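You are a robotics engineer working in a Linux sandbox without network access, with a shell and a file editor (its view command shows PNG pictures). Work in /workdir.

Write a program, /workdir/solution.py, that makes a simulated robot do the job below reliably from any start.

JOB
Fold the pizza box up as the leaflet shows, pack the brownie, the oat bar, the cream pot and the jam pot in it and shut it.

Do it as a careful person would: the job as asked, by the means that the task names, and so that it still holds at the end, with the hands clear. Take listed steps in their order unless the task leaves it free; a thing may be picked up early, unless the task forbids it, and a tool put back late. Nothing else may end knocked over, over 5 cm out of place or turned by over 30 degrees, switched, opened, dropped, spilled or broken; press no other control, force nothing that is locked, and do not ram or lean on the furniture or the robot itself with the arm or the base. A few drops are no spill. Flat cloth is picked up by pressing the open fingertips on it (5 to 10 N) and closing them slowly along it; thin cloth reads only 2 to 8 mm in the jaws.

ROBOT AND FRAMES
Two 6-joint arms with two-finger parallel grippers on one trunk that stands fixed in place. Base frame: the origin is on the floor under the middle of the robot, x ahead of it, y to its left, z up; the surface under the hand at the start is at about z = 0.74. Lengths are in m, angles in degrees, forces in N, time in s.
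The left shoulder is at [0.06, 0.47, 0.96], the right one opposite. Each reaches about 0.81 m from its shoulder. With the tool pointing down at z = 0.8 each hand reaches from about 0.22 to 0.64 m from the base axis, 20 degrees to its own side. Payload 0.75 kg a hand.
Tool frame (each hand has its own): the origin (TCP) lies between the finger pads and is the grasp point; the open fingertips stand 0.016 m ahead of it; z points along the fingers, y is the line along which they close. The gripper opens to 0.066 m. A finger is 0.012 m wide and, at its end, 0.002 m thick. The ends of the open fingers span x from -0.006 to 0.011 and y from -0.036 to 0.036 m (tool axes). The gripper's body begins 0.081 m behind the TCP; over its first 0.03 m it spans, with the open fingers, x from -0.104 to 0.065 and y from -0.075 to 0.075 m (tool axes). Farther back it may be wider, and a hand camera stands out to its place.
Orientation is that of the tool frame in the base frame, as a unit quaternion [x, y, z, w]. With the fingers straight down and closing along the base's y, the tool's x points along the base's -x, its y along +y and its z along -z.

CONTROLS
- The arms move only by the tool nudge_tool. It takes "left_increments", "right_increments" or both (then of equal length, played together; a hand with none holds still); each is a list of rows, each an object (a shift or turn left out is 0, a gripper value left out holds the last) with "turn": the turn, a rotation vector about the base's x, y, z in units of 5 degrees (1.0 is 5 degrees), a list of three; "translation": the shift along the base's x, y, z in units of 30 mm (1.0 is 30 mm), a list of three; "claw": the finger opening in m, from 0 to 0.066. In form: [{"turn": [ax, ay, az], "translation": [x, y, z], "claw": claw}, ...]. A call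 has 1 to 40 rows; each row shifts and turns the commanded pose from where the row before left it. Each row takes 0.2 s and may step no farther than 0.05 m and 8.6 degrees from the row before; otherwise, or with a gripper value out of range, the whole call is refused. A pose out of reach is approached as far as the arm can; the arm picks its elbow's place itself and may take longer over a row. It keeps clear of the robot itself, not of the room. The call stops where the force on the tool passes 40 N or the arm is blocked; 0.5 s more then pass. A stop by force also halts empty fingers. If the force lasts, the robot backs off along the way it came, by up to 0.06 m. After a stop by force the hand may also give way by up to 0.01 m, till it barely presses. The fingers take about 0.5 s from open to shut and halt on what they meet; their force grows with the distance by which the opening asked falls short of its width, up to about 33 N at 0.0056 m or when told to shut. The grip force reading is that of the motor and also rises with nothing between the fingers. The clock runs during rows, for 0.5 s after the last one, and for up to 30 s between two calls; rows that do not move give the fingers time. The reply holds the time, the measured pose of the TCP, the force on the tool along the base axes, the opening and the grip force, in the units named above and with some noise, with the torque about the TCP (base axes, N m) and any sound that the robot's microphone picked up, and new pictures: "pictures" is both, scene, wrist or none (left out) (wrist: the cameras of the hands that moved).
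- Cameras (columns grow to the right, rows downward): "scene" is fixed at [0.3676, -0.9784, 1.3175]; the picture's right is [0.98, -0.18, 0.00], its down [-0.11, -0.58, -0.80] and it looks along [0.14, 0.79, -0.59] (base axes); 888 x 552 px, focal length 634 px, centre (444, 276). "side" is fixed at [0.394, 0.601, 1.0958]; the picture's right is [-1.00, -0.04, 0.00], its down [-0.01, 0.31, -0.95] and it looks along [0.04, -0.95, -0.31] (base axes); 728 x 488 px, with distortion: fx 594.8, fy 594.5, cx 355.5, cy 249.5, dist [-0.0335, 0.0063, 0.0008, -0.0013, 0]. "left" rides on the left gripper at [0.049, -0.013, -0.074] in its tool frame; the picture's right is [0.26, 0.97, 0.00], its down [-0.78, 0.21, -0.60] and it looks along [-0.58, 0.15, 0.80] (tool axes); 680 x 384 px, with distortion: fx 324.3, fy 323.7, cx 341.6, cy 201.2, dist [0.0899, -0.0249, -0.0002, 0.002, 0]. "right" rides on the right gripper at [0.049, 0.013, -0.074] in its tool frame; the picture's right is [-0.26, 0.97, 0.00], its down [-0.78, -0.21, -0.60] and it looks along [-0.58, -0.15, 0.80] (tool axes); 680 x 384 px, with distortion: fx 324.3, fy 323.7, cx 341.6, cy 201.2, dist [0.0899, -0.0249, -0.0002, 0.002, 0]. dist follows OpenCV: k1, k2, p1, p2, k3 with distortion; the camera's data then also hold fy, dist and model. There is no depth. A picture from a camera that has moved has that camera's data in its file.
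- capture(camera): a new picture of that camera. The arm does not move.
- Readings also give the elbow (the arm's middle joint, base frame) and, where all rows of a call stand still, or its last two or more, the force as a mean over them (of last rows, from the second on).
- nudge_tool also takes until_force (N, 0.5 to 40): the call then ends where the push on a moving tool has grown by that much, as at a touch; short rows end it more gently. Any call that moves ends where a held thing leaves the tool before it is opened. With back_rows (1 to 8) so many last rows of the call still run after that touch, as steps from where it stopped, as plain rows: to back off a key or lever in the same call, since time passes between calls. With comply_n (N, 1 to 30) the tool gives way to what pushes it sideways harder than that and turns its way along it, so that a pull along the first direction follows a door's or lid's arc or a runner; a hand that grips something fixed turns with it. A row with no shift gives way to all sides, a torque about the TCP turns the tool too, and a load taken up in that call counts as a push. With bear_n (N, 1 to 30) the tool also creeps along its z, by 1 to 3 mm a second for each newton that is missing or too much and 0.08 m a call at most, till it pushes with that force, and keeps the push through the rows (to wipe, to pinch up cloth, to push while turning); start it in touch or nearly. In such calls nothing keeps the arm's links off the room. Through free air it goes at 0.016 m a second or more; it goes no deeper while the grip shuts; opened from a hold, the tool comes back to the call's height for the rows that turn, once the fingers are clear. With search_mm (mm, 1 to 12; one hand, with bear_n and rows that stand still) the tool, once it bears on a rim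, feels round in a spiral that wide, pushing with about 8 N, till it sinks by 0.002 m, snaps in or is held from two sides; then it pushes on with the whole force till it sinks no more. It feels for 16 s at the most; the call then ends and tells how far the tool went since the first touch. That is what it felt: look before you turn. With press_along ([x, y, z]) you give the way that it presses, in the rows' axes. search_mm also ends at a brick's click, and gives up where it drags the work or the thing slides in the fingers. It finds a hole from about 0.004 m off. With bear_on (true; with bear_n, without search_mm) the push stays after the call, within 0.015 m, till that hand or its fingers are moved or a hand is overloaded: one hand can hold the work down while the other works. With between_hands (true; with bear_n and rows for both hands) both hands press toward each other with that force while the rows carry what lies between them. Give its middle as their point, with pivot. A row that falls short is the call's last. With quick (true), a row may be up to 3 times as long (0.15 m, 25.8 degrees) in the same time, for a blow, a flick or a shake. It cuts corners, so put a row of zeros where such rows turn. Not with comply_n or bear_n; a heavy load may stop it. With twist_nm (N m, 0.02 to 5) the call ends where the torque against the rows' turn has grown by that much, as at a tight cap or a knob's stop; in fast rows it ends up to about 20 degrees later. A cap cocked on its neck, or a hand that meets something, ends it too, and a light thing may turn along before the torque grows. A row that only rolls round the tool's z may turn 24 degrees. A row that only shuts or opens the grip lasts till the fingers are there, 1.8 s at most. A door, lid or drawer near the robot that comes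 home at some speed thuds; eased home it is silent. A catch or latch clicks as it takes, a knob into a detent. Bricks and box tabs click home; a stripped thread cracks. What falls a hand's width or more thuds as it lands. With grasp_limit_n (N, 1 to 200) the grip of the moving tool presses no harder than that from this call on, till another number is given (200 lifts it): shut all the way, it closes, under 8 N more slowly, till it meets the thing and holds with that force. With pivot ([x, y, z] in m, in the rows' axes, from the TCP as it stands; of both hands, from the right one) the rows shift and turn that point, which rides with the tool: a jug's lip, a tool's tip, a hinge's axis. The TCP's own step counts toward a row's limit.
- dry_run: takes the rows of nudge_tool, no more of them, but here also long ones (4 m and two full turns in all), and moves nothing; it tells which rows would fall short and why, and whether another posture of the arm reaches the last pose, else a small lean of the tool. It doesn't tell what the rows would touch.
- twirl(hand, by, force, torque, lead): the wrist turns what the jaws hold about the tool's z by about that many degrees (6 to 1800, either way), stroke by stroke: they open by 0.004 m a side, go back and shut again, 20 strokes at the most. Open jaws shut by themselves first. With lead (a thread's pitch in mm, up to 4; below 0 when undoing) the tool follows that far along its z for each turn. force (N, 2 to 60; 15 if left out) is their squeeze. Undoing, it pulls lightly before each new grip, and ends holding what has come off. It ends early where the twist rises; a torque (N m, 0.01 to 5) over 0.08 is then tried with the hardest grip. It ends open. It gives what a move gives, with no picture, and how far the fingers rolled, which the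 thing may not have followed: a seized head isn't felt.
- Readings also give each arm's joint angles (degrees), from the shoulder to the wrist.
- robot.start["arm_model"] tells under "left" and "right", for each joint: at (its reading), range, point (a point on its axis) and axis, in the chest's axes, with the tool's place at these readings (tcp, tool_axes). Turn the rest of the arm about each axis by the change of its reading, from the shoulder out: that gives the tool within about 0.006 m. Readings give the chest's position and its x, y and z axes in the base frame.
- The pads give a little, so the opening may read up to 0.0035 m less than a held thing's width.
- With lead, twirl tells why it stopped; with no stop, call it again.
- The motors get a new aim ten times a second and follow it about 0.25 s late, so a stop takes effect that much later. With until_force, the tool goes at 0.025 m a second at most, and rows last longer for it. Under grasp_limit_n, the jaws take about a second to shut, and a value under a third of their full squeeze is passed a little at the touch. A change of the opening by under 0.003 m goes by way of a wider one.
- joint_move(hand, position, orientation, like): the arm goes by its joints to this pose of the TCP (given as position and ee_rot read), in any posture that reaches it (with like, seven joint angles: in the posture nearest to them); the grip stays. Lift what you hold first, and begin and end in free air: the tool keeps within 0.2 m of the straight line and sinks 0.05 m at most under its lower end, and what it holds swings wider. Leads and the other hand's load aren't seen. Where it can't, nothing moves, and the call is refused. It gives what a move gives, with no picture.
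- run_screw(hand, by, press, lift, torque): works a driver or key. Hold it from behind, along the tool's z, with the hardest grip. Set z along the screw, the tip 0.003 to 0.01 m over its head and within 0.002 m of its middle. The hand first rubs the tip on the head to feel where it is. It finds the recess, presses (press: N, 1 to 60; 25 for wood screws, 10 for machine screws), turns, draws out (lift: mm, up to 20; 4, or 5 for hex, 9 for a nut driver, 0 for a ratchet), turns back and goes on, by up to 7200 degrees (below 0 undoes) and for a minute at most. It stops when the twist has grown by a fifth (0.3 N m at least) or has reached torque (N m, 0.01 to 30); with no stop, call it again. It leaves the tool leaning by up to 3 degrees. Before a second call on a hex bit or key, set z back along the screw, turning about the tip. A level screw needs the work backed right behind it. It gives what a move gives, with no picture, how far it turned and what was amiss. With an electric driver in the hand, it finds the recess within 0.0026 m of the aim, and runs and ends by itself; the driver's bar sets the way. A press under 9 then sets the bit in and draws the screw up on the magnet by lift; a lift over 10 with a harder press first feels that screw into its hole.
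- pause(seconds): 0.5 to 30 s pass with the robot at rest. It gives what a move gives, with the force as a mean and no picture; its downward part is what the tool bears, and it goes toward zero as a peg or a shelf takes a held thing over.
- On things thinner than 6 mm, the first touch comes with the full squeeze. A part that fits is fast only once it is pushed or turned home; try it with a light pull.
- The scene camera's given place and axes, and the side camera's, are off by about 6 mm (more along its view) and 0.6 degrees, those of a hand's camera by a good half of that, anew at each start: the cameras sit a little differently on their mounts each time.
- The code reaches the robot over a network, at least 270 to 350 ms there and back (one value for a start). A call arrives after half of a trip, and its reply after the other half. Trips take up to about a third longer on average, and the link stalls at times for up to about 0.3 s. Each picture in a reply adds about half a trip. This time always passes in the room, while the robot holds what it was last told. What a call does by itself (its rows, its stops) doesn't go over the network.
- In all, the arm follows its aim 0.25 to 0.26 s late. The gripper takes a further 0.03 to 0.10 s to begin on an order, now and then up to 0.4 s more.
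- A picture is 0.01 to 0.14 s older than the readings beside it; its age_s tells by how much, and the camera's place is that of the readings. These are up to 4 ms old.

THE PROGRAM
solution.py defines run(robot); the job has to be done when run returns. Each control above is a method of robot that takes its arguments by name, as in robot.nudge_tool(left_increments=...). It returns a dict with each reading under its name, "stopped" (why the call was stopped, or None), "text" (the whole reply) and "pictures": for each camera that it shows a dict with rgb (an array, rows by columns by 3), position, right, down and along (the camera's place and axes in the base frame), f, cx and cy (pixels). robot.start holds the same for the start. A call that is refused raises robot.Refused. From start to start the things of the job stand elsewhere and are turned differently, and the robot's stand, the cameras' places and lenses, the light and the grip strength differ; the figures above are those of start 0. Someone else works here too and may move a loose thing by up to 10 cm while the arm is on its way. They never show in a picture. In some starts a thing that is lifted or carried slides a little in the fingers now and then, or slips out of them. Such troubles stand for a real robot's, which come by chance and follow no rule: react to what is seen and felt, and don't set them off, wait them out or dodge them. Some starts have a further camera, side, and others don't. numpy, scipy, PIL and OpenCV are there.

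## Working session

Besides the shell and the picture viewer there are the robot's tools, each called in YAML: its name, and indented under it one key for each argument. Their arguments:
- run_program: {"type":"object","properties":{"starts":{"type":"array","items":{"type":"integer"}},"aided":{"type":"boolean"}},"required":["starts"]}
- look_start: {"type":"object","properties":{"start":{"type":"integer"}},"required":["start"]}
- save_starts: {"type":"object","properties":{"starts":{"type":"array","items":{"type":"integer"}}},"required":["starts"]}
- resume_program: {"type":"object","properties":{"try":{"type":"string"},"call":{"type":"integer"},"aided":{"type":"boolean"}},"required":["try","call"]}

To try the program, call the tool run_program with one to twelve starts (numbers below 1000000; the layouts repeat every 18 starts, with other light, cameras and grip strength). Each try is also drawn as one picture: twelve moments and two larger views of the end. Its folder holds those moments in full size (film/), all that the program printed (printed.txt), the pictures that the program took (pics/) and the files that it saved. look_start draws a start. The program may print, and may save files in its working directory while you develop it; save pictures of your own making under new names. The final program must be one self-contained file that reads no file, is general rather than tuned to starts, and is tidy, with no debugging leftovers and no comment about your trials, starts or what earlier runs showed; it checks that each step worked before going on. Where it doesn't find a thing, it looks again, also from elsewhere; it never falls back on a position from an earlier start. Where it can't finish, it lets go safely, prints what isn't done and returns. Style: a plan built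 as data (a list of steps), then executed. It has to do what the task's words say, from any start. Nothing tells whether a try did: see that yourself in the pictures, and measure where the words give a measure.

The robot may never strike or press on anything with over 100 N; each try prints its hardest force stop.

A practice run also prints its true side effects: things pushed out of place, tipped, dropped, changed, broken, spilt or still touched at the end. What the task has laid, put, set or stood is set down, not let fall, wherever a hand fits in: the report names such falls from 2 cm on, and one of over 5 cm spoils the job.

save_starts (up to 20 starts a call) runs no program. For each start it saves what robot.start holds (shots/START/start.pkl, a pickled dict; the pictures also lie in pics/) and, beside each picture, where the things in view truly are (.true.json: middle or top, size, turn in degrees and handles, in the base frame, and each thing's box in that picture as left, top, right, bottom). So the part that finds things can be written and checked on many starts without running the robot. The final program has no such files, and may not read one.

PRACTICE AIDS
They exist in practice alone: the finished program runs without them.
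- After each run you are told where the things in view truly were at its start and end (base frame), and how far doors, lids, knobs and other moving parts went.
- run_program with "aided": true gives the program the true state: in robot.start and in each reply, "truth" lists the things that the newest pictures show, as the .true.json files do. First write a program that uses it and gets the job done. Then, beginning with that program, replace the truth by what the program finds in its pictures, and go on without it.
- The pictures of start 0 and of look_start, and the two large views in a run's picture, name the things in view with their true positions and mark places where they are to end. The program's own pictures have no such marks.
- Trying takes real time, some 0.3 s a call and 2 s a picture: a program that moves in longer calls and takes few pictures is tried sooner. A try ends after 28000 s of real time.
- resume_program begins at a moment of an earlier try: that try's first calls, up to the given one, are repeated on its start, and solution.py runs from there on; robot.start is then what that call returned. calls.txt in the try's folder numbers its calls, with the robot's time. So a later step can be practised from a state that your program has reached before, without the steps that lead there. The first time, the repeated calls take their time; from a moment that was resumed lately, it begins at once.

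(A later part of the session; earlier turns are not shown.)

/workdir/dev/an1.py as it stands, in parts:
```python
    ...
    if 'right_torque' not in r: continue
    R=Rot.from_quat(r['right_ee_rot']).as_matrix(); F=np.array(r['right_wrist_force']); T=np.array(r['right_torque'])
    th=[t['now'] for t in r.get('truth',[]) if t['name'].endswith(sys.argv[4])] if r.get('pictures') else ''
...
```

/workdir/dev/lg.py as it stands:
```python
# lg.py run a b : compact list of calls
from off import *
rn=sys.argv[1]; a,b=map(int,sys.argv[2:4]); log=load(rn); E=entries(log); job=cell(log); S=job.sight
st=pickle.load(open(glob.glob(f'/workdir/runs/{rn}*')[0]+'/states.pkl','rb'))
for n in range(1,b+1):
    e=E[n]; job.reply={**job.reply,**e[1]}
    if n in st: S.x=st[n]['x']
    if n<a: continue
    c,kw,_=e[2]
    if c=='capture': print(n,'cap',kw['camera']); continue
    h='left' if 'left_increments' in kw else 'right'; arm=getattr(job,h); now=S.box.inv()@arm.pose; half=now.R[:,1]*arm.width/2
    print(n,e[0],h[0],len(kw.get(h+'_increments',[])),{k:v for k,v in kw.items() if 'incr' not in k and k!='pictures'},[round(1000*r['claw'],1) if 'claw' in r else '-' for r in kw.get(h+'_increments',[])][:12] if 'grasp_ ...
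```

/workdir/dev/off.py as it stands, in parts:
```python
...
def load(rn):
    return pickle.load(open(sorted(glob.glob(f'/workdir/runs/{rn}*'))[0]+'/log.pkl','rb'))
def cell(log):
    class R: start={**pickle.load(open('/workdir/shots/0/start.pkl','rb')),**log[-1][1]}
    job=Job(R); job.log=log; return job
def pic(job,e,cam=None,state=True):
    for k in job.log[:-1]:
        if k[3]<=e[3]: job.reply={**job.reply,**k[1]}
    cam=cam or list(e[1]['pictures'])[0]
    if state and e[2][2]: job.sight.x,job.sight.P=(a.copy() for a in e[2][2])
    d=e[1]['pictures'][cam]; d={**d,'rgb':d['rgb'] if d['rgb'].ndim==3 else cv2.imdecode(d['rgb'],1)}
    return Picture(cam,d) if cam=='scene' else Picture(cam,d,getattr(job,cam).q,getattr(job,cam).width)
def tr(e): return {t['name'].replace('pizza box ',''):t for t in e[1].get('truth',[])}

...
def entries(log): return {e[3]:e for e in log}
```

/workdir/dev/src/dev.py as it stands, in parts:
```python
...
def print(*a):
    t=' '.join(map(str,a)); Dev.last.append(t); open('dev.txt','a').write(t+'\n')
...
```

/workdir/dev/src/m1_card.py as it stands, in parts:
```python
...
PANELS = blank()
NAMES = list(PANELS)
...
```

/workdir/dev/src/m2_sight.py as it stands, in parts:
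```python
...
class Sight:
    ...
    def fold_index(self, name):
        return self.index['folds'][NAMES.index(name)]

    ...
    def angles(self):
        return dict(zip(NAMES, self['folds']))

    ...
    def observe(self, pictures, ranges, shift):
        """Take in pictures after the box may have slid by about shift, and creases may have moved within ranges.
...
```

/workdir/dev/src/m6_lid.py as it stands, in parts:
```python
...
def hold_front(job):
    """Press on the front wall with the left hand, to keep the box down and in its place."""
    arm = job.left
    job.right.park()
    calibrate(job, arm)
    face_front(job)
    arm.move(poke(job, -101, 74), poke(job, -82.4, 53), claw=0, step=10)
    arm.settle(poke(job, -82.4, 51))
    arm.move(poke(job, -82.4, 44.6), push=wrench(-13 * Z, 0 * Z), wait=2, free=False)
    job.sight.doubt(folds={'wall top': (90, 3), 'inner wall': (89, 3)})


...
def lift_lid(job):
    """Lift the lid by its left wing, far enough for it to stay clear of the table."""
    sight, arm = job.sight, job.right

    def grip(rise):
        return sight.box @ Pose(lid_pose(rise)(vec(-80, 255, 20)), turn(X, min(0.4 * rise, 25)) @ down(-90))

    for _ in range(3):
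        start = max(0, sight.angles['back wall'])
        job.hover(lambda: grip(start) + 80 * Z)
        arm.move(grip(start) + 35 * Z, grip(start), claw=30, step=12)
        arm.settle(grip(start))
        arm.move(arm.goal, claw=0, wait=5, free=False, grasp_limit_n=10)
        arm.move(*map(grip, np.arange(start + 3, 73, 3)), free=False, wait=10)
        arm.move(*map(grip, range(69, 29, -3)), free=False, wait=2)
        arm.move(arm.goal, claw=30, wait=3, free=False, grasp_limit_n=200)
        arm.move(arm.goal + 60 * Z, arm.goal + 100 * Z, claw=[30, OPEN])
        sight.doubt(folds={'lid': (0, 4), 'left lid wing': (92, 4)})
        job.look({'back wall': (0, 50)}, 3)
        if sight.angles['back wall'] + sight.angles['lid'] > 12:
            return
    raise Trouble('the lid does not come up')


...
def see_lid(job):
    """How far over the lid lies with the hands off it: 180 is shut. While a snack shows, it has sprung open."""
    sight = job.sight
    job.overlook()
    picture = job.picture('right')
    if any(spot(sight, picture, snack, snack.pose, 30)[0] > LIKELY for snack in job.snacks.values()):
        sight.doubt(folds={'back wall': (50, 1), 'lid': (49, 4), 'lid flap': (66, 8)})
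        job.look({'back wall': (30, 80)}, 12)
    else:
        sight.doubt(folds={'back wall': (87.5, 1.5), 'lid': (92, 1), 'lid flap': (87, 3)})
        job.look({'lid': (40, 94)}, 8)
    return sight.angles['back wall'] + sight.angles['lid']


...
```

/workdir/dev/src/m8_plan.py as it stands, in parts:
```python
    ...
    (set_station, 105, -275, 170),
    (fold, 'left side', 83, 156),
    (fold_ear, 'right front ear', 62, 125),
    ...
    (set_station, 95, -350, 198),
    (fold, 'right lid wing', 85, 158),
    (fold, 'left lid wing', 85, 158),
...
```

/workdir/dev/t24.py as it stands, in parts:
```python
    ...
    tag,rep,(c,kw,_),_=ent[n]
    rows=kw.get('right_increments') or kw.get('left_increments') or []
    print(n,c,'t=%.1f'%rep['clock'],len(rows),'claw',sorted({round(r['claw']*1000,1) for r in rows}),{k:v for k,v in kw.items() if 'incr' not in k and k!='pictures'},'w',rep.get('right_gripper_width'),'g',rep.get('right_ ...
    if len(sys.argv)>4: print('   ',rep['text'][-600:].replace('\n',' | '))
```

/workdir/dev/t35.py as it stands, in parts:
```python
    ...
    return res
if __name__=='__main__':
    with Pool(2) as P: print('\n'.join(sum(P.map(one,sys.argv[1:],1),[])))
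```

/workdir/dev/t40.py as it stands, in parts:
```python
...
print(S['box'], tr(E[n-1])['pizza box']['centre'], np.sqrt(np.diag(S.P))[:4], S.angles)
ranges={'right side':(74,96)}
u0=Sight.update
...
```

View /workdir/dev/a.png

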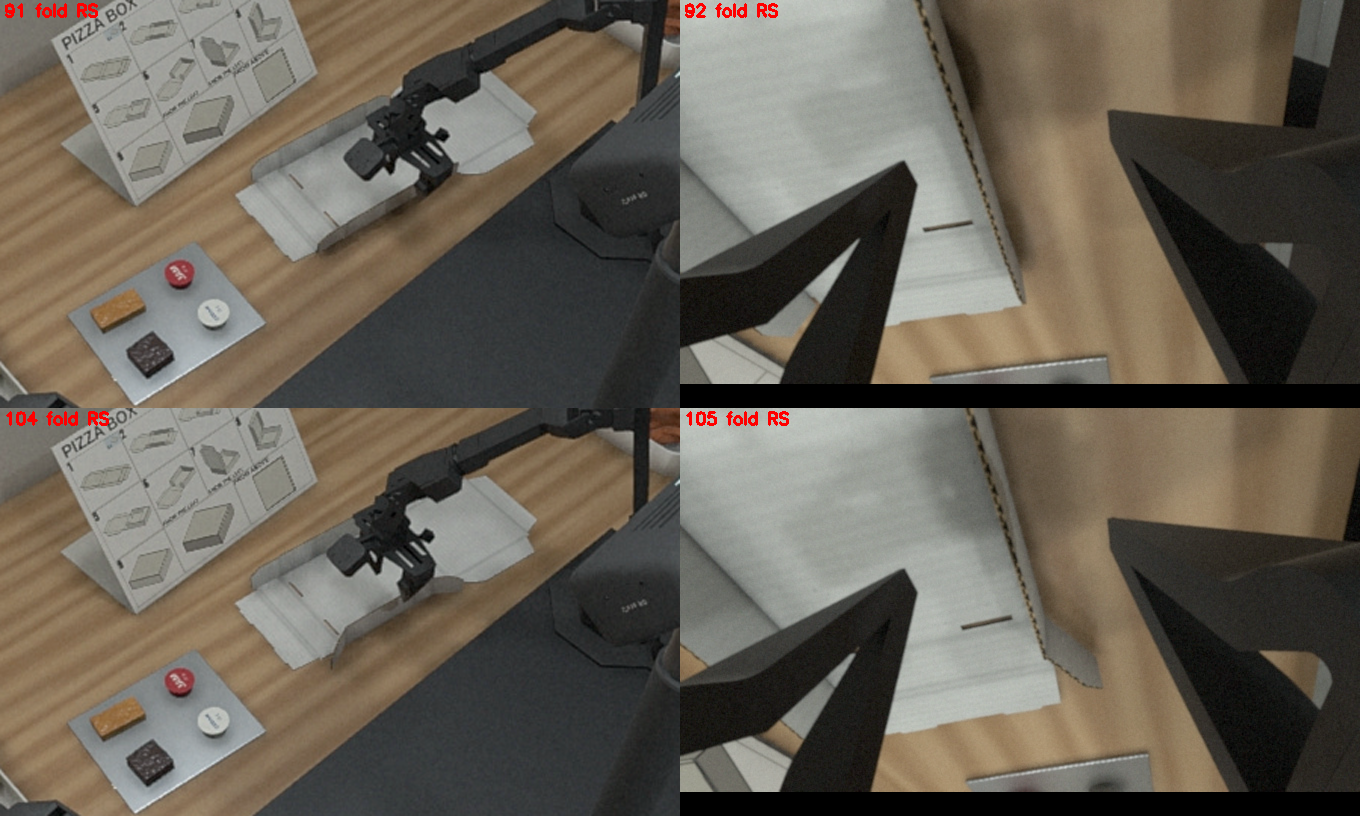

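```bash
cd /workdir/dev; cat > t42.py <<'E'
# slides per bite
from off import *
import os
def one(d):
    log=pickle.load(open(d+'/log.pkl','rb')); L=log[:-1]; out=[]; last=None; seq=[]
    for e in L:
        c,kw,_=e[2]; t=tr(e)
        if c=='capture':
            b=t.get('pizza box')
            if b:
                now=(1000*np.array(b['centre'][:2]),b['yaw'],{k:v['now'] for k,v in t.items() if 'now' in v})
                if seq and last and e[0].startswith(('fold ','make_')) and any(s[0]==10 for s in seq):
                    out.append((d[-11:].replace('start',''),e[3],e[0],last,now,seq))
                last=(now[0],now[1],{**(last[2] if last else {}),**now[2]}); seq=[]
        elif c=='pause': seq.append(('P',None,1000*e[1]['right_gripper_width'],e[1]['right_finger_force'],0,0))
        elif 'grasp_limit_n' in kw and 'right_increments' in kw and kw['grasp_limit_n']!=200:
            cl=[round(1000*r['claw']) if 'claw' in r else '-' for r in kw['right_increments']]
            seq.append((kw['grasp_limit_n'],cl,1000*e[1]['right_gripper_width'],e[1]['right_finger_force'],bool(e[1]['stopped']),e[1]['right_wrist_force'][2]))
    return out
R=sum((one(d) for d in sorted(glob.glob('/workdir/runs/09[789]_*')) if os.path.exists(d+'/log.pkl')),[])
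pickle.dump(R,open('bites.pkl','wb'))
LONG={'RS':'right side','LS':'left side','WT':'wall top','FW':'front wall','RW':'right lid wing','LW':'left lid wing','LF':'lid flap'}
import collections
D=collections.defaultdict(list)
for rn,n,tag,a,b,seq in R:
    k=tag.split()[-1]
    if k not in LONG: continue
    s=np.linalg.norm(b[0]-a[0]); st=a[2].get(LONG[k],0)
    D[k,int(st>9)+int(st>45)].append(round(s))
for k in sorted(D): print(k,len(D[k]),sorted(D[k]))
E
python3 t42.py
```

```text
('FW', 0) 35 [5, 7, 7, 7, 7, 9, 9, 9, 9, 9, 10, 10, 11, 11, 11, 11, 13, 14, 14, 14, 14, 15, 15, 15, 15, 16, 16, 16, 16, 17, 17, 17, 17, 18, 21]
('FW', 1) 42 [0, 1, 1, 1, 1, 1, 1, 1, 2, 2, 3, 3, 3, 3, 3, 3, 3, 3, 3, 4, 4, 4, 4, 4, 4, 4, 4, 4, 5, 6, 6, 9, 11, 14, 14, 15, 16, 17, 19, 20, 21, 21]
('FW', 2) 16 [2, 3, 3, 3, 3, 4, 4, 4, 4, 4, 4, 4, 5, 5, 10, 16]
('LF', 0) 33 [0, 1, 1, 1, 1, 1, 2, 2, 2, 3, 3, 3, 3, 3, 4, 4, 4, 4, 5, 5, 6, 6, 7, 8, 8, 8, 9, 9, 10, 10, 11, 11, 19]
('LF', 1) 34 [0, 1, 1, 1, 1, 1, 1, 1, 1, 1, 1, 1, 1, 2, 2, 2, 2, 2, 2, 2, 3, 3, 3, 3, 3, 3, 3, 4, 4, 4, 4, 4, 4, 6]
('LS', 0) 31 [1, 1, 1, 1, 1, 2, 2, 2, 3, 3, 3, 3, 3, 3, 3, 3, 4, 4, 4, 6, 6, 6, 7, 7, 9, 10, 11, 11, 12, 15, 16]
('LS', 1) 34 [1, 2, 2, 3, 3, 3, 3, 4, 4, 4, 4, 5, 5, 6, 6, 6, 6, 6, 6, 7, 8, 11, 14, 14, 16, 17, 17, 17, 17, 18, 22, 23, 30, 36]
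('LS', 2) 35 [0, 1, 2, 3, 3, 3, 3, 4, 4, 4, 4, 4, 4, 4, 4, 4, 4, 4, 4, 5, 6, 6, 6, 7, 7, 7, 8, 8, 9, 9, 10, 11, 12, 15, 17]
('LW', 0) 33 [1, 1, 2, 2, 2, 2, 2, 2, 2, 2, 2, 2, 3, 3, 3, 3, 3, 4, 4, 4, 5, 5, 5, 5, 5, 6, 6, 6, 7, 7, 8, 8, 9]
('LW', 1) 33 [1, 1, 1, 1, 1, 2, 2, 2, 2, 2, 2, 3, 3, 3, 3, 3, 3, 3, 3, 3, 3, 4, 4, 4, 4, 4, 4, 5, 5, 5, 6, 6, 8]
('RS', 0) 36 [0, 0, 0, 0, 0, 1, 1, 1, 1, 1, 1, 1, 1, 1, 1, 1, 1, 1, 1, 1, 1, 1, 1, 1, 1, 1, 2, 2, 2, 2, 2, 2, 3, 3, 4, 4]
('RS', 1) 38 [0, 0, 0, 0, 0, 0, 1, 1, 1, 1, 1, 1, 1, 1, 2, 2, 2, 2, 2, 3, 3, 3, 4, 4, 4, 5, 6, 8, 9, 15, 16, 16, 17, 17, 19, 21, 21, 22]
('RS', 2) 49 [0, 0, 0, 0, 0, 0, 1, 1, 1, 1, 1, 1, 1, 1, 1, 1, 1, 1, 1, 2, 2, 2, 2, 2, 2, 2, 2, 2, 3, 3, 4, 4, 4, 4, 6, 11, 13, 14, 14, 14, 14, 14, 16, 16, 17, 19, 25, 28, 30]
('RW', 0) 34 [0, 0, 0, 0, 0, 0, 1, 1, 1, 1, 1, 1, 1, 1, 1, 1, 1, 1, 1, 1, 1, 1, 1, 1, 1, 1, 1, 2, 2, 2, 2, 3, 3, 4]
('RW', 1) 33 [0, 0, 0, 0, 0, 0, 0, 0, 0, 1, 1, 1, 1, 1, 1, 1, 1, 1, 1, 1, 1, 1, 1, 2, 2, 2, 2, 3, 3, 3, 3, 4, 5]
('RW', 2) 3 [0, 0, 1]
('WT', 0) 35 [1, 1, 2, 2, 2, 2, 2, 2, 2, 2, 3, 3, 4, 4, 4, 4, 4, 4, 4, 4, 5, 5, 8, 9, 11, 14, 15, 15, 16, 16, 16, 21, 22, 22, 23]
('WT', 1) 68 [0, 1, 1, 1, 1, 2, 2, 2, 2, 2, 2, 2, 2, 2, 2, 2, 2, 2, 2, 2, 3, 3, 3, 3, 3, 3, 3, 3, 4, 4, 4, 4, 4, 4, 4, 4, 4, 4, 4, 4, 4, 4, 4, 5, 5, 5, 5, 6, 6, 7, 7, 8, 8, 8, 9, 9, 9, 9, 10, 10, 11, 11, 13, 15, 17, 19, 19, 20]
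```

```bash
cd /workdir/dev; cat > t43.py <<'E'
import pickle,sys,numpy as np
R=pickle.load(open('bites.pkl','rb'))
LONG={'RS':'right side','LS':'left side','WT':'wall top','FW':'front wall','RW':'right lid wing','LW':'left lid wing','LF':'lid flap'}
K,C=sys.argv[1],int(sys.argv[2]); out=[]
for rn,n,tag,a,b,seq in R:
    k=tag.split()[-1]
    if k!=K: continue
    s=np.linalg.norm(b[0]-a[0]); st=a[2].get(LONG[k],0)
    if int(st>9)+int(st>45)!=C: continue
    out.append((s,f"{rn} {n} s={s:.0f} {st:.0f}>{b[2].get(LONG[k],0):.0f} "+' | '.join(f"L{l} {''.join('.' if c=='-' else ' %d'%c for c in cl or [])} w{w:.0f} g{g:.0f} F{F:.0f}{'!'*stop}" for l,cl,w,g,stop,F in seq if l!=5)+' !'*sum(s[4] for s in seq if s[0]==5)))
for s,t in sorted(out): print(t)
E
python3 t43.py RS 1 | awk 'NR%2==0 || NR>26'
```

```text
098_37 47 s=0 32>76 L10  49.. w57 g8 F24 | L7 .... w51 g8 F26 | L4 .. 45. 41 w39 g0 F27 | L7 . 38 34 30 26 22 16... w14 g0 F33 | LP  w14 g0 F0
098_67 45 s=0 32>73 L10  49.. w57 g8 F21 | L7 .... w49 g1 F24 | L4 .. 46. 41 w39 g0 F24 | L7 . 38 34 30 26 22 16... w17 g2 F4!
099_80 57 s=0 40>78 L10  52 48. w55 g2 F18 | L7 .... w48 g0 F20 | L4 .. 44. 40. w38 g0 F27 | L7  36 32 28 25 19... w18 g0 F28 | LP  w18 g0 F0
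097_43 45 s=1 32>81 L10  51.. w58 g8 F23 | L7 .... w52 g2 F23 | L4  47.. 43 w44 g0 F30 | L7 . 40 36 32 28 24 20 16... w16 g4 F28 | LP  w16 g3 F0
097_51 93 s=1 32>73 L10  49.. w57 g8 F23 | L7 .... w50 g1 F24 | L4 .. 46. 41 w41 g0 F26 | L7 . 38 34 30 26 22 16... w17 g3 F6!
098_62 46 s=1 31>76 L10  49.. w57 g8 F22 | L7 .... w50 g1 F24 | L4 .. 45. 41 w40 g0 F24 | L7 . 38 34 30 26 22 16... w16 g0 F31 | LP  w15 g0 F0
099_73 45 s=1 31>82 L10  49.. w58 g7 F23 | L7 .... w49 g0 F21 | L4 .. 46. 41 w41 g0 F25 | L7 . 38 34 30 26 22 16... w17 g4 F28 | LP  w17 g2 F0
099_74 45 s=2 32>72 L10  49.. w58 g6 F21 | L7 .... w52 g0 F22 | L4 .. 46. 41 w40 g0 F23 | L7 . 38 34 30 26 22 16... w16 g1 F5!
097_52 46 s=2 31>79 L10  49.. w57 g7 F23 | L7 .... w52 g0 F26 | L4 .. 46. 41 w39 g0 F26 | L7 . 38 34 30 26 22 16... w15 g0 F30 | LP  w15 g0 F0
097_41 45 s=3 32>71 L10  49.. w56 g7 F20 | L7 .... w52 g0 F22 | L4 .. 46. 41 w41 g0 F23 | L7 . 38 34 30 26 22 16... w16 g1 F3!
098_57 48 s=3 31>79 L10  49.. w58 g8 F23 | L7 .... w52 g6 F24 | L4 .. 46. 41 w40 g0 F25 | L7 . 38 34 30 26 22 16... w14 g0 F27 | LP  w14 g0 F0
098_69 92 s=4 31>73 L10  49.. w57 g8 F20 | L7 .... w51 g6 F24 | L4 .. 46. 41 w42 g0 F30 | L7 . 38 34 30 26 22 16... w14 g0 F28 | LP  w14 g0 F0
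099_72 45 s=5 32>50 L10  49.. w58 g9 F21 | L7 .... w50 g6 F20 | L4 .. 45. 42 w41 g0 F23 | L7 . 38 34 30 26 22 16... w41 g0 F7!
097_47 46 s=6 32>72 L10  49.. w58 g9 F20 | L7 .... w52 g6 F22 | L4 .. 45. 41 w32 g0 F20 | L7 . 38 34 30 26 22 16... w16 g0 F25 | LP  w14 g0 F0
099_80 44 s=8 22>40 L11  47... w59 g9 F18 | L10  52.. w57 g8 F21 | L7 .... w53 g0 F25 | L4 . 48.. 44 w43 g0 F8!
097_53 45 s=9 32>97 L10  49.. w57 g9 F22 | L7 .... w50 g1 F25 | L4 .. 45. 41 w39 g0 F25 | L7 . 38 34 30 26 22 16... w16 g4 F28 | LP  w16 g0 F0 !
099_83 46 s=15 31>81 L10  49.. w55 g5 F20 | L7 .... w48 g0 F21 | L4 .. 45. 41 w40 g0 F23 | L7 . 38 34 30 26 22 16... w17 g3 F25 | LP  w16 g2 F0 !
098_42 46 s=16 32>84 L10  49.. w56 g7 F22 | L7 .... w52 g7 F24 | L4 .. 46. 41 w40 g0 F24 | L7 . 38 34 30 26 22 16... w16 g2 F28 | LP  w16 g1 F0 !
098_48 45 s=16 32>82 L10  49.. w55 g7 F25 | L7 .... w51 g0 F29 | L4 .. 45. 41 w40 g0 F26 | L7 . 38 34 30 26 22 16... w17 g3 F29 | LP  w16 g2 F0 !
097_49 45 s=17 32>82 L10  49.. w58 g8 F21 | L7 .... w50 g4 F22 | L4 .. 46. 41 w41 g0 F25 | L7 . 38 34 30 26 22 16... w16 g3 F27 | LP  w16 g2 F0 !
099_82 46 s=17 31>82 L10  49.. w58 g9 F24 | L7 .... w51 g6 F24 | L4 .. 46. 41 w39 g0 F23 | L7 . 38 34 30 26 22 16... w16 g4 F29 | LP  w16 g2 F0 !
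099_78 45 s=19 32>79 L10  49.. w57 g9 F25 | L7 .... w50 g0 F24 | L4 .. 45. 41 w40 g0 F25 | L7 . 38 34 30 26 22 16... w16 g4 F28 | LP  w16 g0 F0 !
099_77 45 s=21 29>40 L10  51.. w58 g9 F19 | L7 .... w54 g7 F22 | L4  48.. 45. w42 g0 F30 | L7  40. 36 33 29 25 21 15... w39 g0 F-1!
099_75 46 s=21 32>72 L10  49.. w58 g10 F21 | L7 .... w51 g3 F22 | L4 .. 46. 41 w40 g0 F25 | L7 . 38 34 30 26 22 16... w16 g7 F27 | LP  w17 g1 F0 !
099_81 91 s=22 32>83 L10  49.. w58 g9 F22 | L7 .... w50 g3 F23 | L4 .. 46. 41 w38 g0 F26 | L7 . 38 34 30 26 22 16... w17 g4 F31 | LP  w13 g13 F0 !
```

```bash
cd /workdir/dev; python3 t43.py WT 0 | awk 'NR%3==0 || NR>21'; echo; python3 t43.py WT 1 | awk 'NR%6==0 || NR>52'; grep -n "WT" ../runs/099_start79/dev.log | head -12 | cut -c1-200
```

```text
098_57 302 s=2 0>20 L8  44..... w62 g8 F24 | L11  49... w61 g10 F24 | L10  52.. w61 g8 F26 | L7 .... w59 g8 F22 | L4 . 49..... w55 g3 F24 | LP  w55 g2 F0
098_67 299 s=2 0>21 L8  44..... w62 g7 F22 | L11  48... w62 g9 F25 | L10  52.. w61 g7 F24 | L7 .... w59 g6 F24 | L4 . 49..... w55 g4 F22 | LP  w55 g4 F0
099_75 304 s=2 0>21 L8  44..... w59 g6 F22 | L11  46... w59 g10 F22 | L10  50.. w58 g9 F24 | L7 .... w56 g6 F22 | L4  47...... w53 g4 F22 | LP  w53 g4 F0
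098_45 305 s=3 0>20 L8  44..... w60 g7 F22 | L11  48... w60 g10 F25 | L10  51.. w60 g10 F25 | L7 .... w58 g13 F25 | L4 . 48..... w54 g2 F25 | LP  w54 g2 F0
097_44 312 s=4 0>20 L8  44..... w61 g6 F22 | L11  48... w61 g10 F25 | L10  52.. w60 g9 F25 | L7 .... w58 g8 F24 | L4 . 48..... w54 g2 F24 | LP  w54 g2 F0
098_42 303 s=4 0>20 L8  44..... w59 g8 F17 | L11  46... w59 g9 F19 | L10  50.. w58 g8 F21 | L7 .... w56 g8 F22 | L4  47...... w52 g3 F21 | LP  w52 g3 F0
098_62 374 s=5 0>20 L8  44..... w62 g9 F24 | L11  49... w62 g9 F24 | L10  53.. w62 g9 F25 | L7 .... w60 g9 F27 | L4 . 49..... w56 g3 F25 | LP  w56 g3 F0
097_36 304 s=5 0>20 L8  44..... w62 g7 F23 | L11  48... w61 g9 F22 | L10  52.. w61 g8 F24 | L7 .... w59 g5 F23 | L4 . 49..... w54 g3 F20 | LP  w54 g3 F0
097_47 286 s=8 0>19 L8  44..... w60 g9 F23 | L11  48... w60 g9 F23 | L10  51.. w60 g8 F26 | L7 .... w58 g8 F23 | L4 . 48..... w50 g9 F24 | LP  w50 g3 F0
099_79 293 s=9 0>10 L8  44..... w63 g7 F20 | L11  50... w63 g10 F22 | L10  57 53. w62 g9 F23 | L7 .... w60 g9 F23 | L4 . 50..... w50 g0 F3!
098_69 290 s=11 0>17 L8  44..... w62 g10 F20 | L11  49... w62 g10 F20 | L10  52.. w61 g8 F23 | L7 .... w59 g6 F23 | L4 . 49..... w49 g6 F18 | LP  w49 g0 F0
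097_51 292 s=14 0>16 L8  44..... w61 g6 F19 | L11  48... w60 g8 F21 | L10  51.. w60 g9 F21 | L7 .... w58 g9 F22 | L4 . 48..... w50 g0 F6!
099_77 326 s=15 0>16 L8  44..... w60 g8 F22 | L11  48... w60 g10 F24 | L10  51.. w60 g10 F23 | L7 .... w58 g4 F24 | L4 . 48..... w50 g8 F20 | LP  w48 g0 F0 !
099_82 301 s=15 0>16 L8  44..... w60 g6 F18 | L11  47... w60 g9 F21 | L10  51.. w59 g9 F20 | L7 .... w57 g9 F21 | L4 . 48..... w47 g7 F18 | LP  w48 g0 F0 !
098_56 307 s=16 0>17 L8  44..... w60 g9 F20 | L11  46... w59 g9 F20 | L10  51.. w59 g8 F25 | L7 .... w57 g8 F27 | L4  47...... w48 g7 F20 | LP  w46 g0 F0 !
099_78 301 s=16 0>17 L8  44..... w60 g8 F22 | L11  47... w60 g9 F20 | L10  51.. w59 g10 F22 | L7 .... w57 g6 F21 | L4 . 48..... w49 g8 F20 | LP  w47 g0 F0 !
097_49 297 s=16 0>17 L8  44..... w62 g6 F19 | L11  49... w62 g9 F21 | L10  52.. w61 g10 F22 | L7 .... w59 g9 F20 | L4 . 49..... w50 g7 F18 | LP  w48 g0 F0 !
099_76 317 s=21 0>15 L8  44..... w62 g6 F22 | L11  49... w62 g9 F23 | L10  52.. w61 g9 F24 | L7 .... w59 g8 F23 | L4 . 49..... w50 g8 F19 | LP  w46 g0 F0 !
097_52 305 s=22 0>15 L8  44..... w61 g7 F22 | L11  48... w61 g9 F22 | L10  52.. w61 g10 F24 | L7 .... w59 g6 F22 | L4 . 49..... w49 g5 F21 | LP  w46 g0 F0 !
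097_41 309 s=22 0>14 L8  44..... w60 g6 F22 | L11  47... w60 g10 F24 | L10  51.. w59 g7 F24 | L7 .... w58 g4 F24 | L4 . 47..... w48 g8 F19 | LP  w44 g0 F0 !
099_73 316 s=23 0>13 L8  44..... w59 g8 F20 | L11  46... w58 g10 F24 | L10  49.. w57 g9 F23 | L7 .... w55 g9 F24 | L4  46...... w42 g19 F24 | LP  w43 g0 F0 !

098_37 335 s=2 28>64 L10  50.. w58 g5 F24 | L7 .... w49 g0 F23 | L4 .. 46.. w43 g0 F20 | L7  41. 37 33 29 24.. w22 g0 F23 | LP  w22 g0 F0
097_52 346 s=2 24>66 L11  47... w60 g9 F22 | L10  52.. w57 g9 F24 | L7 .... w53 g4 F25 | L4 . 47.. 43 w44 g6 F23 | L7 . 40 36 32 28 23.. w20 g0 F24 | LP  w20 g0 F0
099_72 313 s=2 21>37 L11  47... w62 g9 F22 | L10  51.. w60 g8 F21 | L7 .... w56 g8 F22 | L4 ... 47. w50 g2 F21 | L7 ... w48 g4 F20 | LP  w48 g5 F0
099_76 360 s=3 25>64 L11  47... w59 g9 F22 | L10  52.. w57 g9 F21 | L7 .... w52 g1 F21 | L4 . 47.. 43 w41 g0 F20 | L7 . 40 36 32 28 23.. w22 g0 F21 | LP  w21 g0 F0
097_39 325 s=4 34>66 L10  50.. w50 g0 F22 | L7 .... w48 g0 F22 | L4 . 47. 43. w41 g0 F24 | L7  40 35 31 27.. w24 g0 F22 | LP  w24 g0 F0
099_83 315 s=4 20>36 L11  47... w60 g10 F24 | L10  51.. w59 g9 F24 | L7 .... w56 g6 F25 | L4 ... 48. w50 g5 F21 | L7 ... w49 g4 F23 | LP  w49 g5 F0
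099_77 366 s=4 30>62 L10  51.. w50 g0 F21 | L7 .... w49 g0 F21 | L4 . 46.. 42 w40 g0 F20 | L7 . 38 34 30 26.. w23 g0 F23 | LP  w23 g0 F0
099_78 342 s=6 27>56 L11  47... w60 g10 F21 | L10  52.. w57 g10 F20 | L7 .... w53 g2 F18 | L4 . 47.. 43 w44 g3 F19 | L7 . 40 36 32 28 23.. w26 g0 F4!
097_49 311 s=8 17>28 L11  47... w60 g10 F22 | L10  53. w60 g9 F23 | L7 .... w57 g5 F22 | L4 ... 49. w48 g0 F21 | L7 ... w49 g0 F5!
099_77 339 s=8 16>30 L11  47... w61 g9 F22 | L10  52. w60 g8 F23 | L7 .... w56 g9 F23 | L4 ... 48. w50 g6 F20 | L7 ... w48 g0 F5!
098_45 319 s=9 20>32 L11  47... w61 g9 F23 | L10  51.. w60 g9 F22 | L7 .... w56 g8 F24 | L4 ... 47. w48 g3 F22 | L7 ... w48 g0 F3!
097_53 355 s=9 29>61 L10  51.. w52 g0 F22 | L7 .... w48 g0 F22 | L4 . 46.. 42 w42 g0 F26 | L7 . 38 34 30 26.. w23 g0 F24 | LP  w23 g0 F0
097_47 299 s=9 19>30 L11  47... w62 g9 F24 | L10  52. w61 g9 F23 | L7 .... w58 g9 F24 | L4 ... 48. w48 g8 F23 | L7 ... w48 g0 F3!
097_52 319 s=9 15>24 L11  47... w61 g10 F22 | L10  53. w60 g9 F22 | L7 .... w58 g7 F24 | L4 ... 49. w50 g0 F22 | L7 ... w53 g0 F5!
098_69 302 s=10 17>26 L11  47... w60 g10 F23 | L10  52. w59 g9 F22 | L7 .... w56 g6 F22 | L4 ... 49. w49 g0 F5!
099_80 353 s=10 20>28 L11  47... w59 g10 F22 | L10  52. w58 g8 F21 | L7 .... w54 g4 F20 | L4 ... 48. w48 g0 F5!
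097_53 342 s=11 20>29 L11  47... w60 g9 F24 | L10  51.. w58 g9 F23 | L7 .... w54 g8 F23 | L4 .. 47.. w47 g0 F4!
097_43 333 s=11 20>30 L11  47... w60 g8 F22 | L10  52. w59 g8 F22 | L7 .... w55 g7 F20 | L4 ... 48. w48 g1 F4! !
098_37 322 s=13 20>28 L11  47... w60 g9 F19 | L10  51.. w58 g9 F21 | L7 .... w55 g4 F19 | L4 ... 47. w47 g0 F6!
098_50 303 s=15 20>26 L11  47... w59 g8 F23 | L10  52. w58 g8 F22 | L7 .... w54 g8 F22 | L4 ... 48. w48 g0 F6!
099_76 345 s=17 15>25 L11  47... w61 g10 F24 | L10  53. w60 g10 F24 | L7 .... w57 g7 F24 | L4 ... 49. w42 g4 F23 | L7 ... w49 g0 F0!
099_82 314 s=19 16>26 L11  47... w61 g9 F23 | L10  52. w60 g8 F21 | L7 .... w57 g6 F21 | L4 ... 49. w49 g1 F22 | L7 ... w47 g0 F4!
099_79 308 s=19 10>10 L11  47... w62 g9 F21 | L10  53. w61 g8 F20 | L7 .... w57 g8 F23 | L4 ... 49. w41 g0 F28 | L7 ... w47 g0 F21 | LP  w46 g0 F0
099_78 314 s=20 17>27 L11  47... w61 g10 F22 | L10  53. w60 g9 F23 | L7 .... w57 g5 F24 | L4 ... 49. w49 g12 F26 | L7 ... w48 g0 F4!
31:290 fold WT r in[-13.8   4. ] out[25.7 34.7] F=[-0.  0.  3.] slid=-1 q4=73,32 w=50.0 g=0 stopped in row 7 (right hand): the held thing left the tool; the commanded pose   
32:  see 294 fold WT  WT=14/10 IW=2/8 box=[ 403. -287.  169.] e=[ 8.9 -0. ] t=630
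33:  see 309 fold WT  WT=27/10 IW=3/23 box=[ 398. -306.  170.] e=[ 8.5 -0.4] t=658
34:  see 312 fold WT  WT=27/10 IW=3/23 box=[ 399. -306.  170.] e=[ 8.8 -0.5] t=664
35:  see 319 fold WT  WT=27/10 IW=3/23 RS=80/81 box=[ 403. -275.  170.] e=[ 8.  -0.6] t=677
36:  see 322 fold WT  WT=26/10 IW=3/23 box=[ 403. -275.  170.] e=[ 8.1 -1.1] t=684
37:  see 336 fold WT  WT=65/16 IW=2/58 box=[ 402. -277.  169.] e=[9.1 0.1] t=717
38:MARK 336 fold WT t=717
39:  see 339 fold FW  WT=65/16 IW=2/58 box=[ 402. -277.  169.] e=[8.7 0.5] t=722
41:  see 352 fold FW  FW=17/20 WT=69/16 IW=2/58 RS=78/81 LS=78/76 box=[ 401. -291.  170.] e=[ 9.  -0.2] t=746
42:  see 367 fold FW  FW=46/45 WT=62/16 IW=2/58 RS=78/81 LS=78/76 box=[ 400. -297.  170.] e=[ 9.8 -0.5] t=774
43:  see 380 fold FW  FW=52/51 WT=63/15 IW=2/58 RS=77/81 LS=78/76 box=[ 398. -305.  169.] e=[10.7  1.9] t=804
```

```bash
cd /workdir/dev; python3 t43.py FW 0 | awk 'NR%4==0'; echo; python3 t43.py FW 1 | awk 'NR%8==0 || NR>31 && NR%2'; echo; python3 t43.py LS 0 | awk 'NR%8==0 || NR>24 && NR%2'; echo;  python3 t43.py LS 1 | awk 'NR>22 && NR%2==0';  echo;  python3 t43.py LF 0 | awk 'NR%8==0 || NR>24 && NR%2'; python3 lg.py 099_start81 89 89; python3 - <<'E'
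from off import *
E=entries(load('099_start81')); print(E[89][1]['stopped'])
E
```

```text
098_70 332 s=7 0>26 L11  35... w50 g10 F20 | L10  39.. w49 g9 F22 | L7 ... w48 g6 F24 | L4 ....... w46 g2 F24 | LP  w46 g2 F0
098_67 343 s=9 0>25 L11  35... w48 g10 F22 | L10  39.. w47 g8 F21 | L7 ... w46 g7 F20 | L4 ....... w45 g5 F20 | LP  w45 g4 F0
099_76 376 s=10 0>24 L11  35... w47 g9 F26 | L10  39.. w46 g8 F25 | L7 ... w46 g5 F25 | L4 ....... w44 g3 F21 | LP  w44 g3 F0
097_53 372 s=11 0>23 L11  35... w47 g6 F26 | L10  39.. w46 g8 F23 | L7 ... w45 g8 F26 | L4 ....... w44 g2 F24 | LP  w44 g2 F0
099_79 351 s=14 0>20 L11  35... w58 g9 F22 | L10  39.. w57 g9 F25 | L7 ... w56 g5 F27 | L4 ....... w47 g10 F4!
098_42 349 s=15 0>21 L11  35... w49 g9 F25 | L10  39.. w48 g8 F26 | L7 ... w48 g6 F26 | L4 ....... w41 g9 F21 | LP  w41 g3 F0
099_77 383 s=16 0>20 L11  35... w48 g9 F23 | L10  39.. w47 g8 F23 | L7 ... w46 g6 F22 | L4 ....... w41 g6 F23 | LP  w41 g6 F0
097_47 328 s=17 0>21 L11  35... w51 g8 F24 | L10  39.. w50 g9 F23 | L7 ... w49 g6 F23 | L4 ....... w41 g8 F24 | LP  w41 g2 F0

098_70 345 s=1 26>53 L10  49.. w58 g8 F21 | L7 .... w50 g4 F19 | L4 .. 46. 42 w42 g0 F21 | L7 ... w42 g2 F21 | LP  w42 g2 F0
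098_48 350 s=3 26>44 L10  50.. w53 g8 F27 | L7 .... w60 g5 F25 | L4 .. 46.. 42 w52 g4 F26 | L7 ... w51 g6 F28 | LP  w51 g6 F0
097_44 359 s=4 21>54 L11  47... w62 g9 F24 | L10  50.. w60 g8 F24 | L7 .... w55 g6 F24 | L4 ... 45.. w44 g0 F23 | L7  40... w41 g4 F25 | LP  w41 g4 F0
098_37 380 s=9 20>51 L11  47... w62 g9 F24 | L10  50.. w59 g9 F22 | L7 .... w54 g7 F26 | L4 ... 45. w43 g0 F23 | L7 . 40... w37 g0 F22 | LP  w37 g0 F0
099_82 373 s=11 24>45 L10  50.. w58 g8 F23 | L7 .... w52 g4 F21 | L4 .. 46.. w46 g0 F24 | L7  41... w38 g0 F21 | LP  w38 g0 F0
097_49 369 s=14 21>47 L11  47... w58 g10 F23 | L10  50.. w56 g8 F23 | L7 .... w52 g7 F21 | L4 ... 45.. w44 g0 F20 | L7  40... w39 g5 F22 | LP  w37 g0 F0
099_74 384 s=16 22>51 L11  47... w60 g9 F22 | L10  50.. w57 g9 F22 | L7 .... w52 g7 F19 | L4 ... 45.. w45 g0 F25 | L7  40... w41 g3 F21 | LP  w38 g0 F0 !
099_80 412 s=19 19>45 L11  47... w61 g10 F22 | L10  52.. w59 g10 F24 | L7 .... w54 g4 F22 | L4 . 48.. 45 w43 g0 F20 | L7 . 39... w39 g0 F7!
099_76 403 s=20 24>48 L11  47... w60 g10 F22 | L10  50.. w58 g8 F20 | L7 .... w52 g4 F23 | L4 .. 46.. w44 g0 F20 | L7  41... w41 g1 F4!
097_51 365 s=21 21>43 L11  47... w59 g9 F21 | L10  50.. w57 g9 F21 | L7 .... w52 g9 F21 | L4 ... 45.. w46 g7 F21 | L7  40... w43 g0 F6!

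099_74 103 s=2 0>31 L8  44..... w59 g9 F19 | L11  46... w59 g10 F23 | L10  53.. w59 g10 F24 | L7 . 49... w56 g7 F25 | L4 . 45..... w51 g2 F23 | LP  w51 g3 F0
099_79 90 s=3 0>31 L8  44..... w60 g8 F19 | L11  47... w60 g8 F21 | L10  53.. w60 g9 F21 | L7 .. 49.. w57 g6 F20 | L4 .. 46.... w51 g4 F20 | LP  w51 g4 F0
099_80 116 s=7 0>26 L8  44..... w63 g9 F23 | L11  50... w62 g9 F23 | L10  55.. w62 g10 F25 | L7 ... 51. w59 g6 F22 | L4 .. 48.... w47 g0 F-1!
097_53 111 s=9 0>26 L8  44..... w61 g9 F25 | L11  48... w61 g9 F28 | L10  53.. w60 g9 F29 | L7 .. 49.. w57 g6 F28 | L4 .. 46.... w45 g0 F7!
097_36 95 s=11 0>26 L8  44..... w60 g9 F20 | L11  46... w59 g9 F23 | L10  52.. w58 g9 F25 | L7  49.... w56 g7 F23 | L4 . 45..... w48 g0 F6!
099_82 92 s=12 0>26 L8  44..... w59 g7 F22 | L11  46... w59 g9 F23 | L10  52.. w58 g8 F24 | L7  49.... w56 g6 F23 | L4 . 45..... w46 g10 F24 | LP  w46 g4 F0
098_62 109 s=16 0>26 L8  44..... w60 g8 F22 | L11  47... w60 g9 F23 | L10  53... w60 g8 F23 | L7 . 49.. w57 g7 F23 | L4 .. 46.... w41 g0 F22 | LP  w43 g0 F0 !

097_44 104 s=14 31>66 L10  49.. w56 g8 F21 | L7 .... w50 g2 F20 | L4 .. 45. 41 w37 g0 F27 | L7 . 38 34 30 26 22 16... w16 g0 F5!
099_77 129 s=17 26>69 L10  52.. w58 g10 F21 | L7 .... w55 g8 F22 | L4  48.. 45. w45 g2 F22 | L7  40. 36 32 28 24 21 15... w18 g2 F6!
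098_40 102 s=17 32>80 L10  49.. w53 g4 F25 | L7 .... w51 g0 F22 | L4 .. 45. 41 w40 g0 F20 | L7 . 38 34 30 26 22 16... w17 g3 F23 | LP  w16 g0 F0 !
098_62 123 s=18 26>70 L11  47... w60 g9 F21 | L10  52.. w58 g10 F21 | L7 .... w55 g6 F20 | L4 . 48.. 44. w42 g0 F21 | L7  39. 35 31 27 23 20 14... w14 g3 F1!
099_73 107 s=23 29>38 L10  51.. w57 g8 F21 | L7 ... 48 w52 g4 F22 | L4 ... 45. 40 w46 g0 F4!
099_75 104 s=36 32>69 L10  49.. w55 g10 F20 | L7 .... w48 g0 F19 | L4 .. 46. 41 w38 g0 F17 | L7 . 38 34 30 25 22 16... w20 g0 F5! !

099_73 545 s=2 0>37 L8  39..... w54 g6 F23 | L11  41... w54 g9 F23 | L10  46... w53 g8 F23 | L7 ... 42 w51 g6 F24 | L4 ... 38. w46 g6 F23 | L7 ... w44 g8 F24 | LP  w44 g8 F0
099_74 552 s=4 0>34 L8  39..... w52 g9 F21 | L11  39... w52 g9 F22 | L10  43... w51 g8 F20 | L7 ... 40 w49 g7 F22 | L4 ... 37. w44 g6 F20 | L7 ... w42 g8 F21 | LP  w42 g7 F0
097_43 562 s=8 0>30 L8  39..... w55 g10 F22 | L11  42... w55 g9 F23 | L10  46... w54 g10 F22 | L7 ... 43 w51 g5 F21 | L4 ... 39. w43 g0 F20 | L7 ... w40 g7 F22 | LP  w40 g7 F0
099_82 537 s=8 0>32 L8  39..... w56 g10 F22 | L11  43... w56 g9 F23 | L10  47... w55 g10 F23 | L7 ... 44 w52 g6 F22 | L4 ... 40. w44 g8 F22 | L7 ... w42 g7 F21 | LP  w42 g7 F0
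098_62 589 s=9 0>29 L8  39..... w54 g6 F22 | L11  41... w54 g10 F20 | L10  45... w52 g9 F23 | L7 ... 42 w50 g6 F23 | L4 ... 38. w43 g0 F22 | L7 ... w40 g7 F21 | LP  w40 g7 F0
098_45 535 s=10 0>29 L8  39..... w54 g8 F20 | L11  41... w54 g9 F22 | L10  45... w53 g9 F22 | L7 ... 42 w50 g7 F22 | L4 ... 38. w42 g9 F20 | L7 ... w40 g7 F21 | LP  w40 g7 F0
097_41 553 s=11 0>29 L8  39..... w55 g10 F22 | L11  42... w54 g10 F23 | L10  46... w54 g8 F22 | L7 ... 42 w51 g6 F22 | L4 ... 39. w42 g7 F20 | L7 ... w38 g0 F4!
097_52 536 s=11 0>27 L8  39..... w53 g9 F20 | L11  40... w53 g10 F20 | L10  45... w52 g9 F22 | L7 ... 41 w50 g7 F20 | L4 ... 38. w42 g8 F20 | L7 ... w41 g0 F22 | LP  w35 g0 F0
097_39 524 s=19 0>26 L8  39..... w52 g8 F21 | L11  39... w52 g9 F21 | L10  44... w51 g8 F23 | L7 ... 40 w49 g8 F21 | L4 ... 37. w40 g6 F21 | L7 ... w36 g0 F6!
89 fold RS r 13 {'grasp_limit_n': 5} ['-', '-', '-', '-', 22.8, 27.8, 32.8, 37.9, 42.9, 48.0, 53.0, 58.0] [62.  -0.1  5. ] [74.4 -0.3 16.5] w=16.9 g=2 [-1. -1.  6.] stopped in row 1 (right hand): the held thing left the tool; the comma 
stopped in row 1 (right hand): the held thing left the tool; the commanded pose is now the measured one
```

```bash
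cd /workdir/dev; cat > t44.py <<'E'
# side looks with and without the ears in the ranges
from off import *
from multiprocessing import Pool
import os
def one(d):
    rn=d.split('/')[-1]; log=load(rn); E=entries(log); job=cell(log); S=job.sight; res=[]
    st=pickle.load(open(d+'/states.pkl','rb')); ns=sorted(st)
    for m,n in zip(ns,ns[1:]):
        tag=E[n][0]
        if tag not in('fold RS','fold LS') or n-m<9 or E[n][2][0]!='capture' or E[n-1][2][0]!='capture' or E[n-2][2][0]=='capture': continue
        name={'RS':'right side','LS':'left side'}[tag[-2:]]; ears=[e for e in NAMES if PANELS[e].parent==name]
        start=st[m]['x'][S.fold_index(name)]; th={k[10:]:v['now'] for k,v in st[n]['th'].items() if 'now' in v}
        ps=[pic(job,E[n-1]),pic(job,E[n],state=False)]; x,P=S.x.copy(),S.P.copy(); rest=S.angles[name]
        if rest<72 or not any(E[k][2][1].get('grasp_limit_n')==10 for k in range(m,n)): continue
        row=[rn[-11:].replace('start',''),n,tag,round(rest),[round(th[k]) for k in [name]+ears],[round(st[n]['x'][S.fold_index(k)]) for k in [name]+ears]]
        ok=S.observe(ps,{name:(start-6,rest+17),**dict.fromkeys(ears,(-45,3))},10)
        row+=[ok,[round(S.angles[k]) for k in [name]+ears]]; res.append(row)
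    return res
if __name__=='__main__':
    with Pool(2) as P: R=sum(P.map(one,[d for d in sorted(glob.glob('/workdir/runs/09[89]_*')) if os.path.exists(d+'/log.pkl')],1),[])
    pickle.dump(R,open('t44.pkl','wb'))
    for r in R:
        if not r[6] or np.abs(np.subtract(r[4],r[7])/[1,2,2]).max()>3.5 or abs(r[4][0]-r[5][0])>3: print(*r)
    print(len(R),np.mean([np.abs(np.subtract(r[4],r[5])) for r in R],0),np.mean([np.abs(np.subtract(r[4],r[7])) for r in R],0))
E
time python3 t44.py
```

```text
098_40 60 fold RS 91 [87, -13, -13] [86, -12, -13] True [86, 2, -14]
098_42 47 fold RS 75 [84, -1, -1] [84, -2, -8] True [83, -1, -9]
098_42 108 fold LS 75 [80, -1, -1] [79, -2, -9] True [79, -1, -17]
098_42 121 fold LS 91 [86, -8, -8] [86, -8, -9] True [86, -8, -25]
098_56 60 fold RS 91 [85, -6, -6] [85, -7, -8] True [84, 1, 3]
098_56 73 fold RS 91 [86, -9, -9] [86, -8, -10] True [85, -8, 3]
098_56 118 fold LS 75 [78, 0, 0] [78, -1, -9] True [78, 0, -39]
098_56 131 fold LS 91 [86, -6, -6] [85, -7, -9] True [85, -6, -33]
098_57 62 fold RS 91 [87, -12, -12] [86, -10, -11] True [86, 2, -12]
098_57 119 fold LS 91 [86, -11, -11] [85, -9, -10] True [85, -7, -3]
098_62 124 fold LS 75 [70, -1, -1] [69, -1, -9] True [69, -1, -17]
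099_75 105 fold LS 75 [69, -1, -1] [68, -1, -9] False [75, -9, -9]
099_75 135 fold LS 91 [86, -12, -12] [85, -9, -10] True [85, -5, 1]
099_78 106 fold LS 75 [78, -1, -1] [78, -2, -9] True [78, -1, -27]
099_78 119 fold LS 91 [86, -10, -10] [86, -9, -9] True [86, -9, -21]
099_79 60 fold RS 91 [87, -10, -10] [86, -11, -10] True [86, -11, 3]
099_80 45 fold RS 75 [40, 0, 0] [39, 0, -10] True [39, 0, -37]
099_80 72 fold RS 91 [85, -6, -6] [84, -6, -9] True [83, -5, 3]
099_80 85 fold RS 91 [87, -11, -11] [86, -11, -9] True [86, -11, 3]
099_81 92 fold RS 75 [83, -2, -2] [78, -7, -9] True [82, -2, 3]
099_81 105 fold RS 91 [92, -31, -31] [80, -7, -9] True [90, -30, -29]
099_81 119 fold RS 91 [94, -38, -38] [79, -7, -9] True [92, -37, -39]
099_81 133 fold RS 91 [94, -38, -38] [79, -9, -9] True [93, -37, -41]
099_81 147 fold RS 91 [94, -38, -38] [79, -7, -9] True [93, -38, -41]
099_81 160 fold RS 91 [94, -38, -38] [75, -8, -10] True [93, -37, -39]
099_81 184 fold RS 91 [94, -38, -39] [79, -10, -9] True [93, -38, -42]
099_82 63 fold RS 91 [87, -10, -10] [86, -10, -11] True [86, 0, -11]
099_83 61 fold RS 91 [85, -6, -6] [85, -6, -6] True [85, 2, -6]
106 [1.4 3.5 4. ] [0.8 1.5 3.7]
real	2m16.849s
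user	4m22.380s
sys	0m3.627s
```

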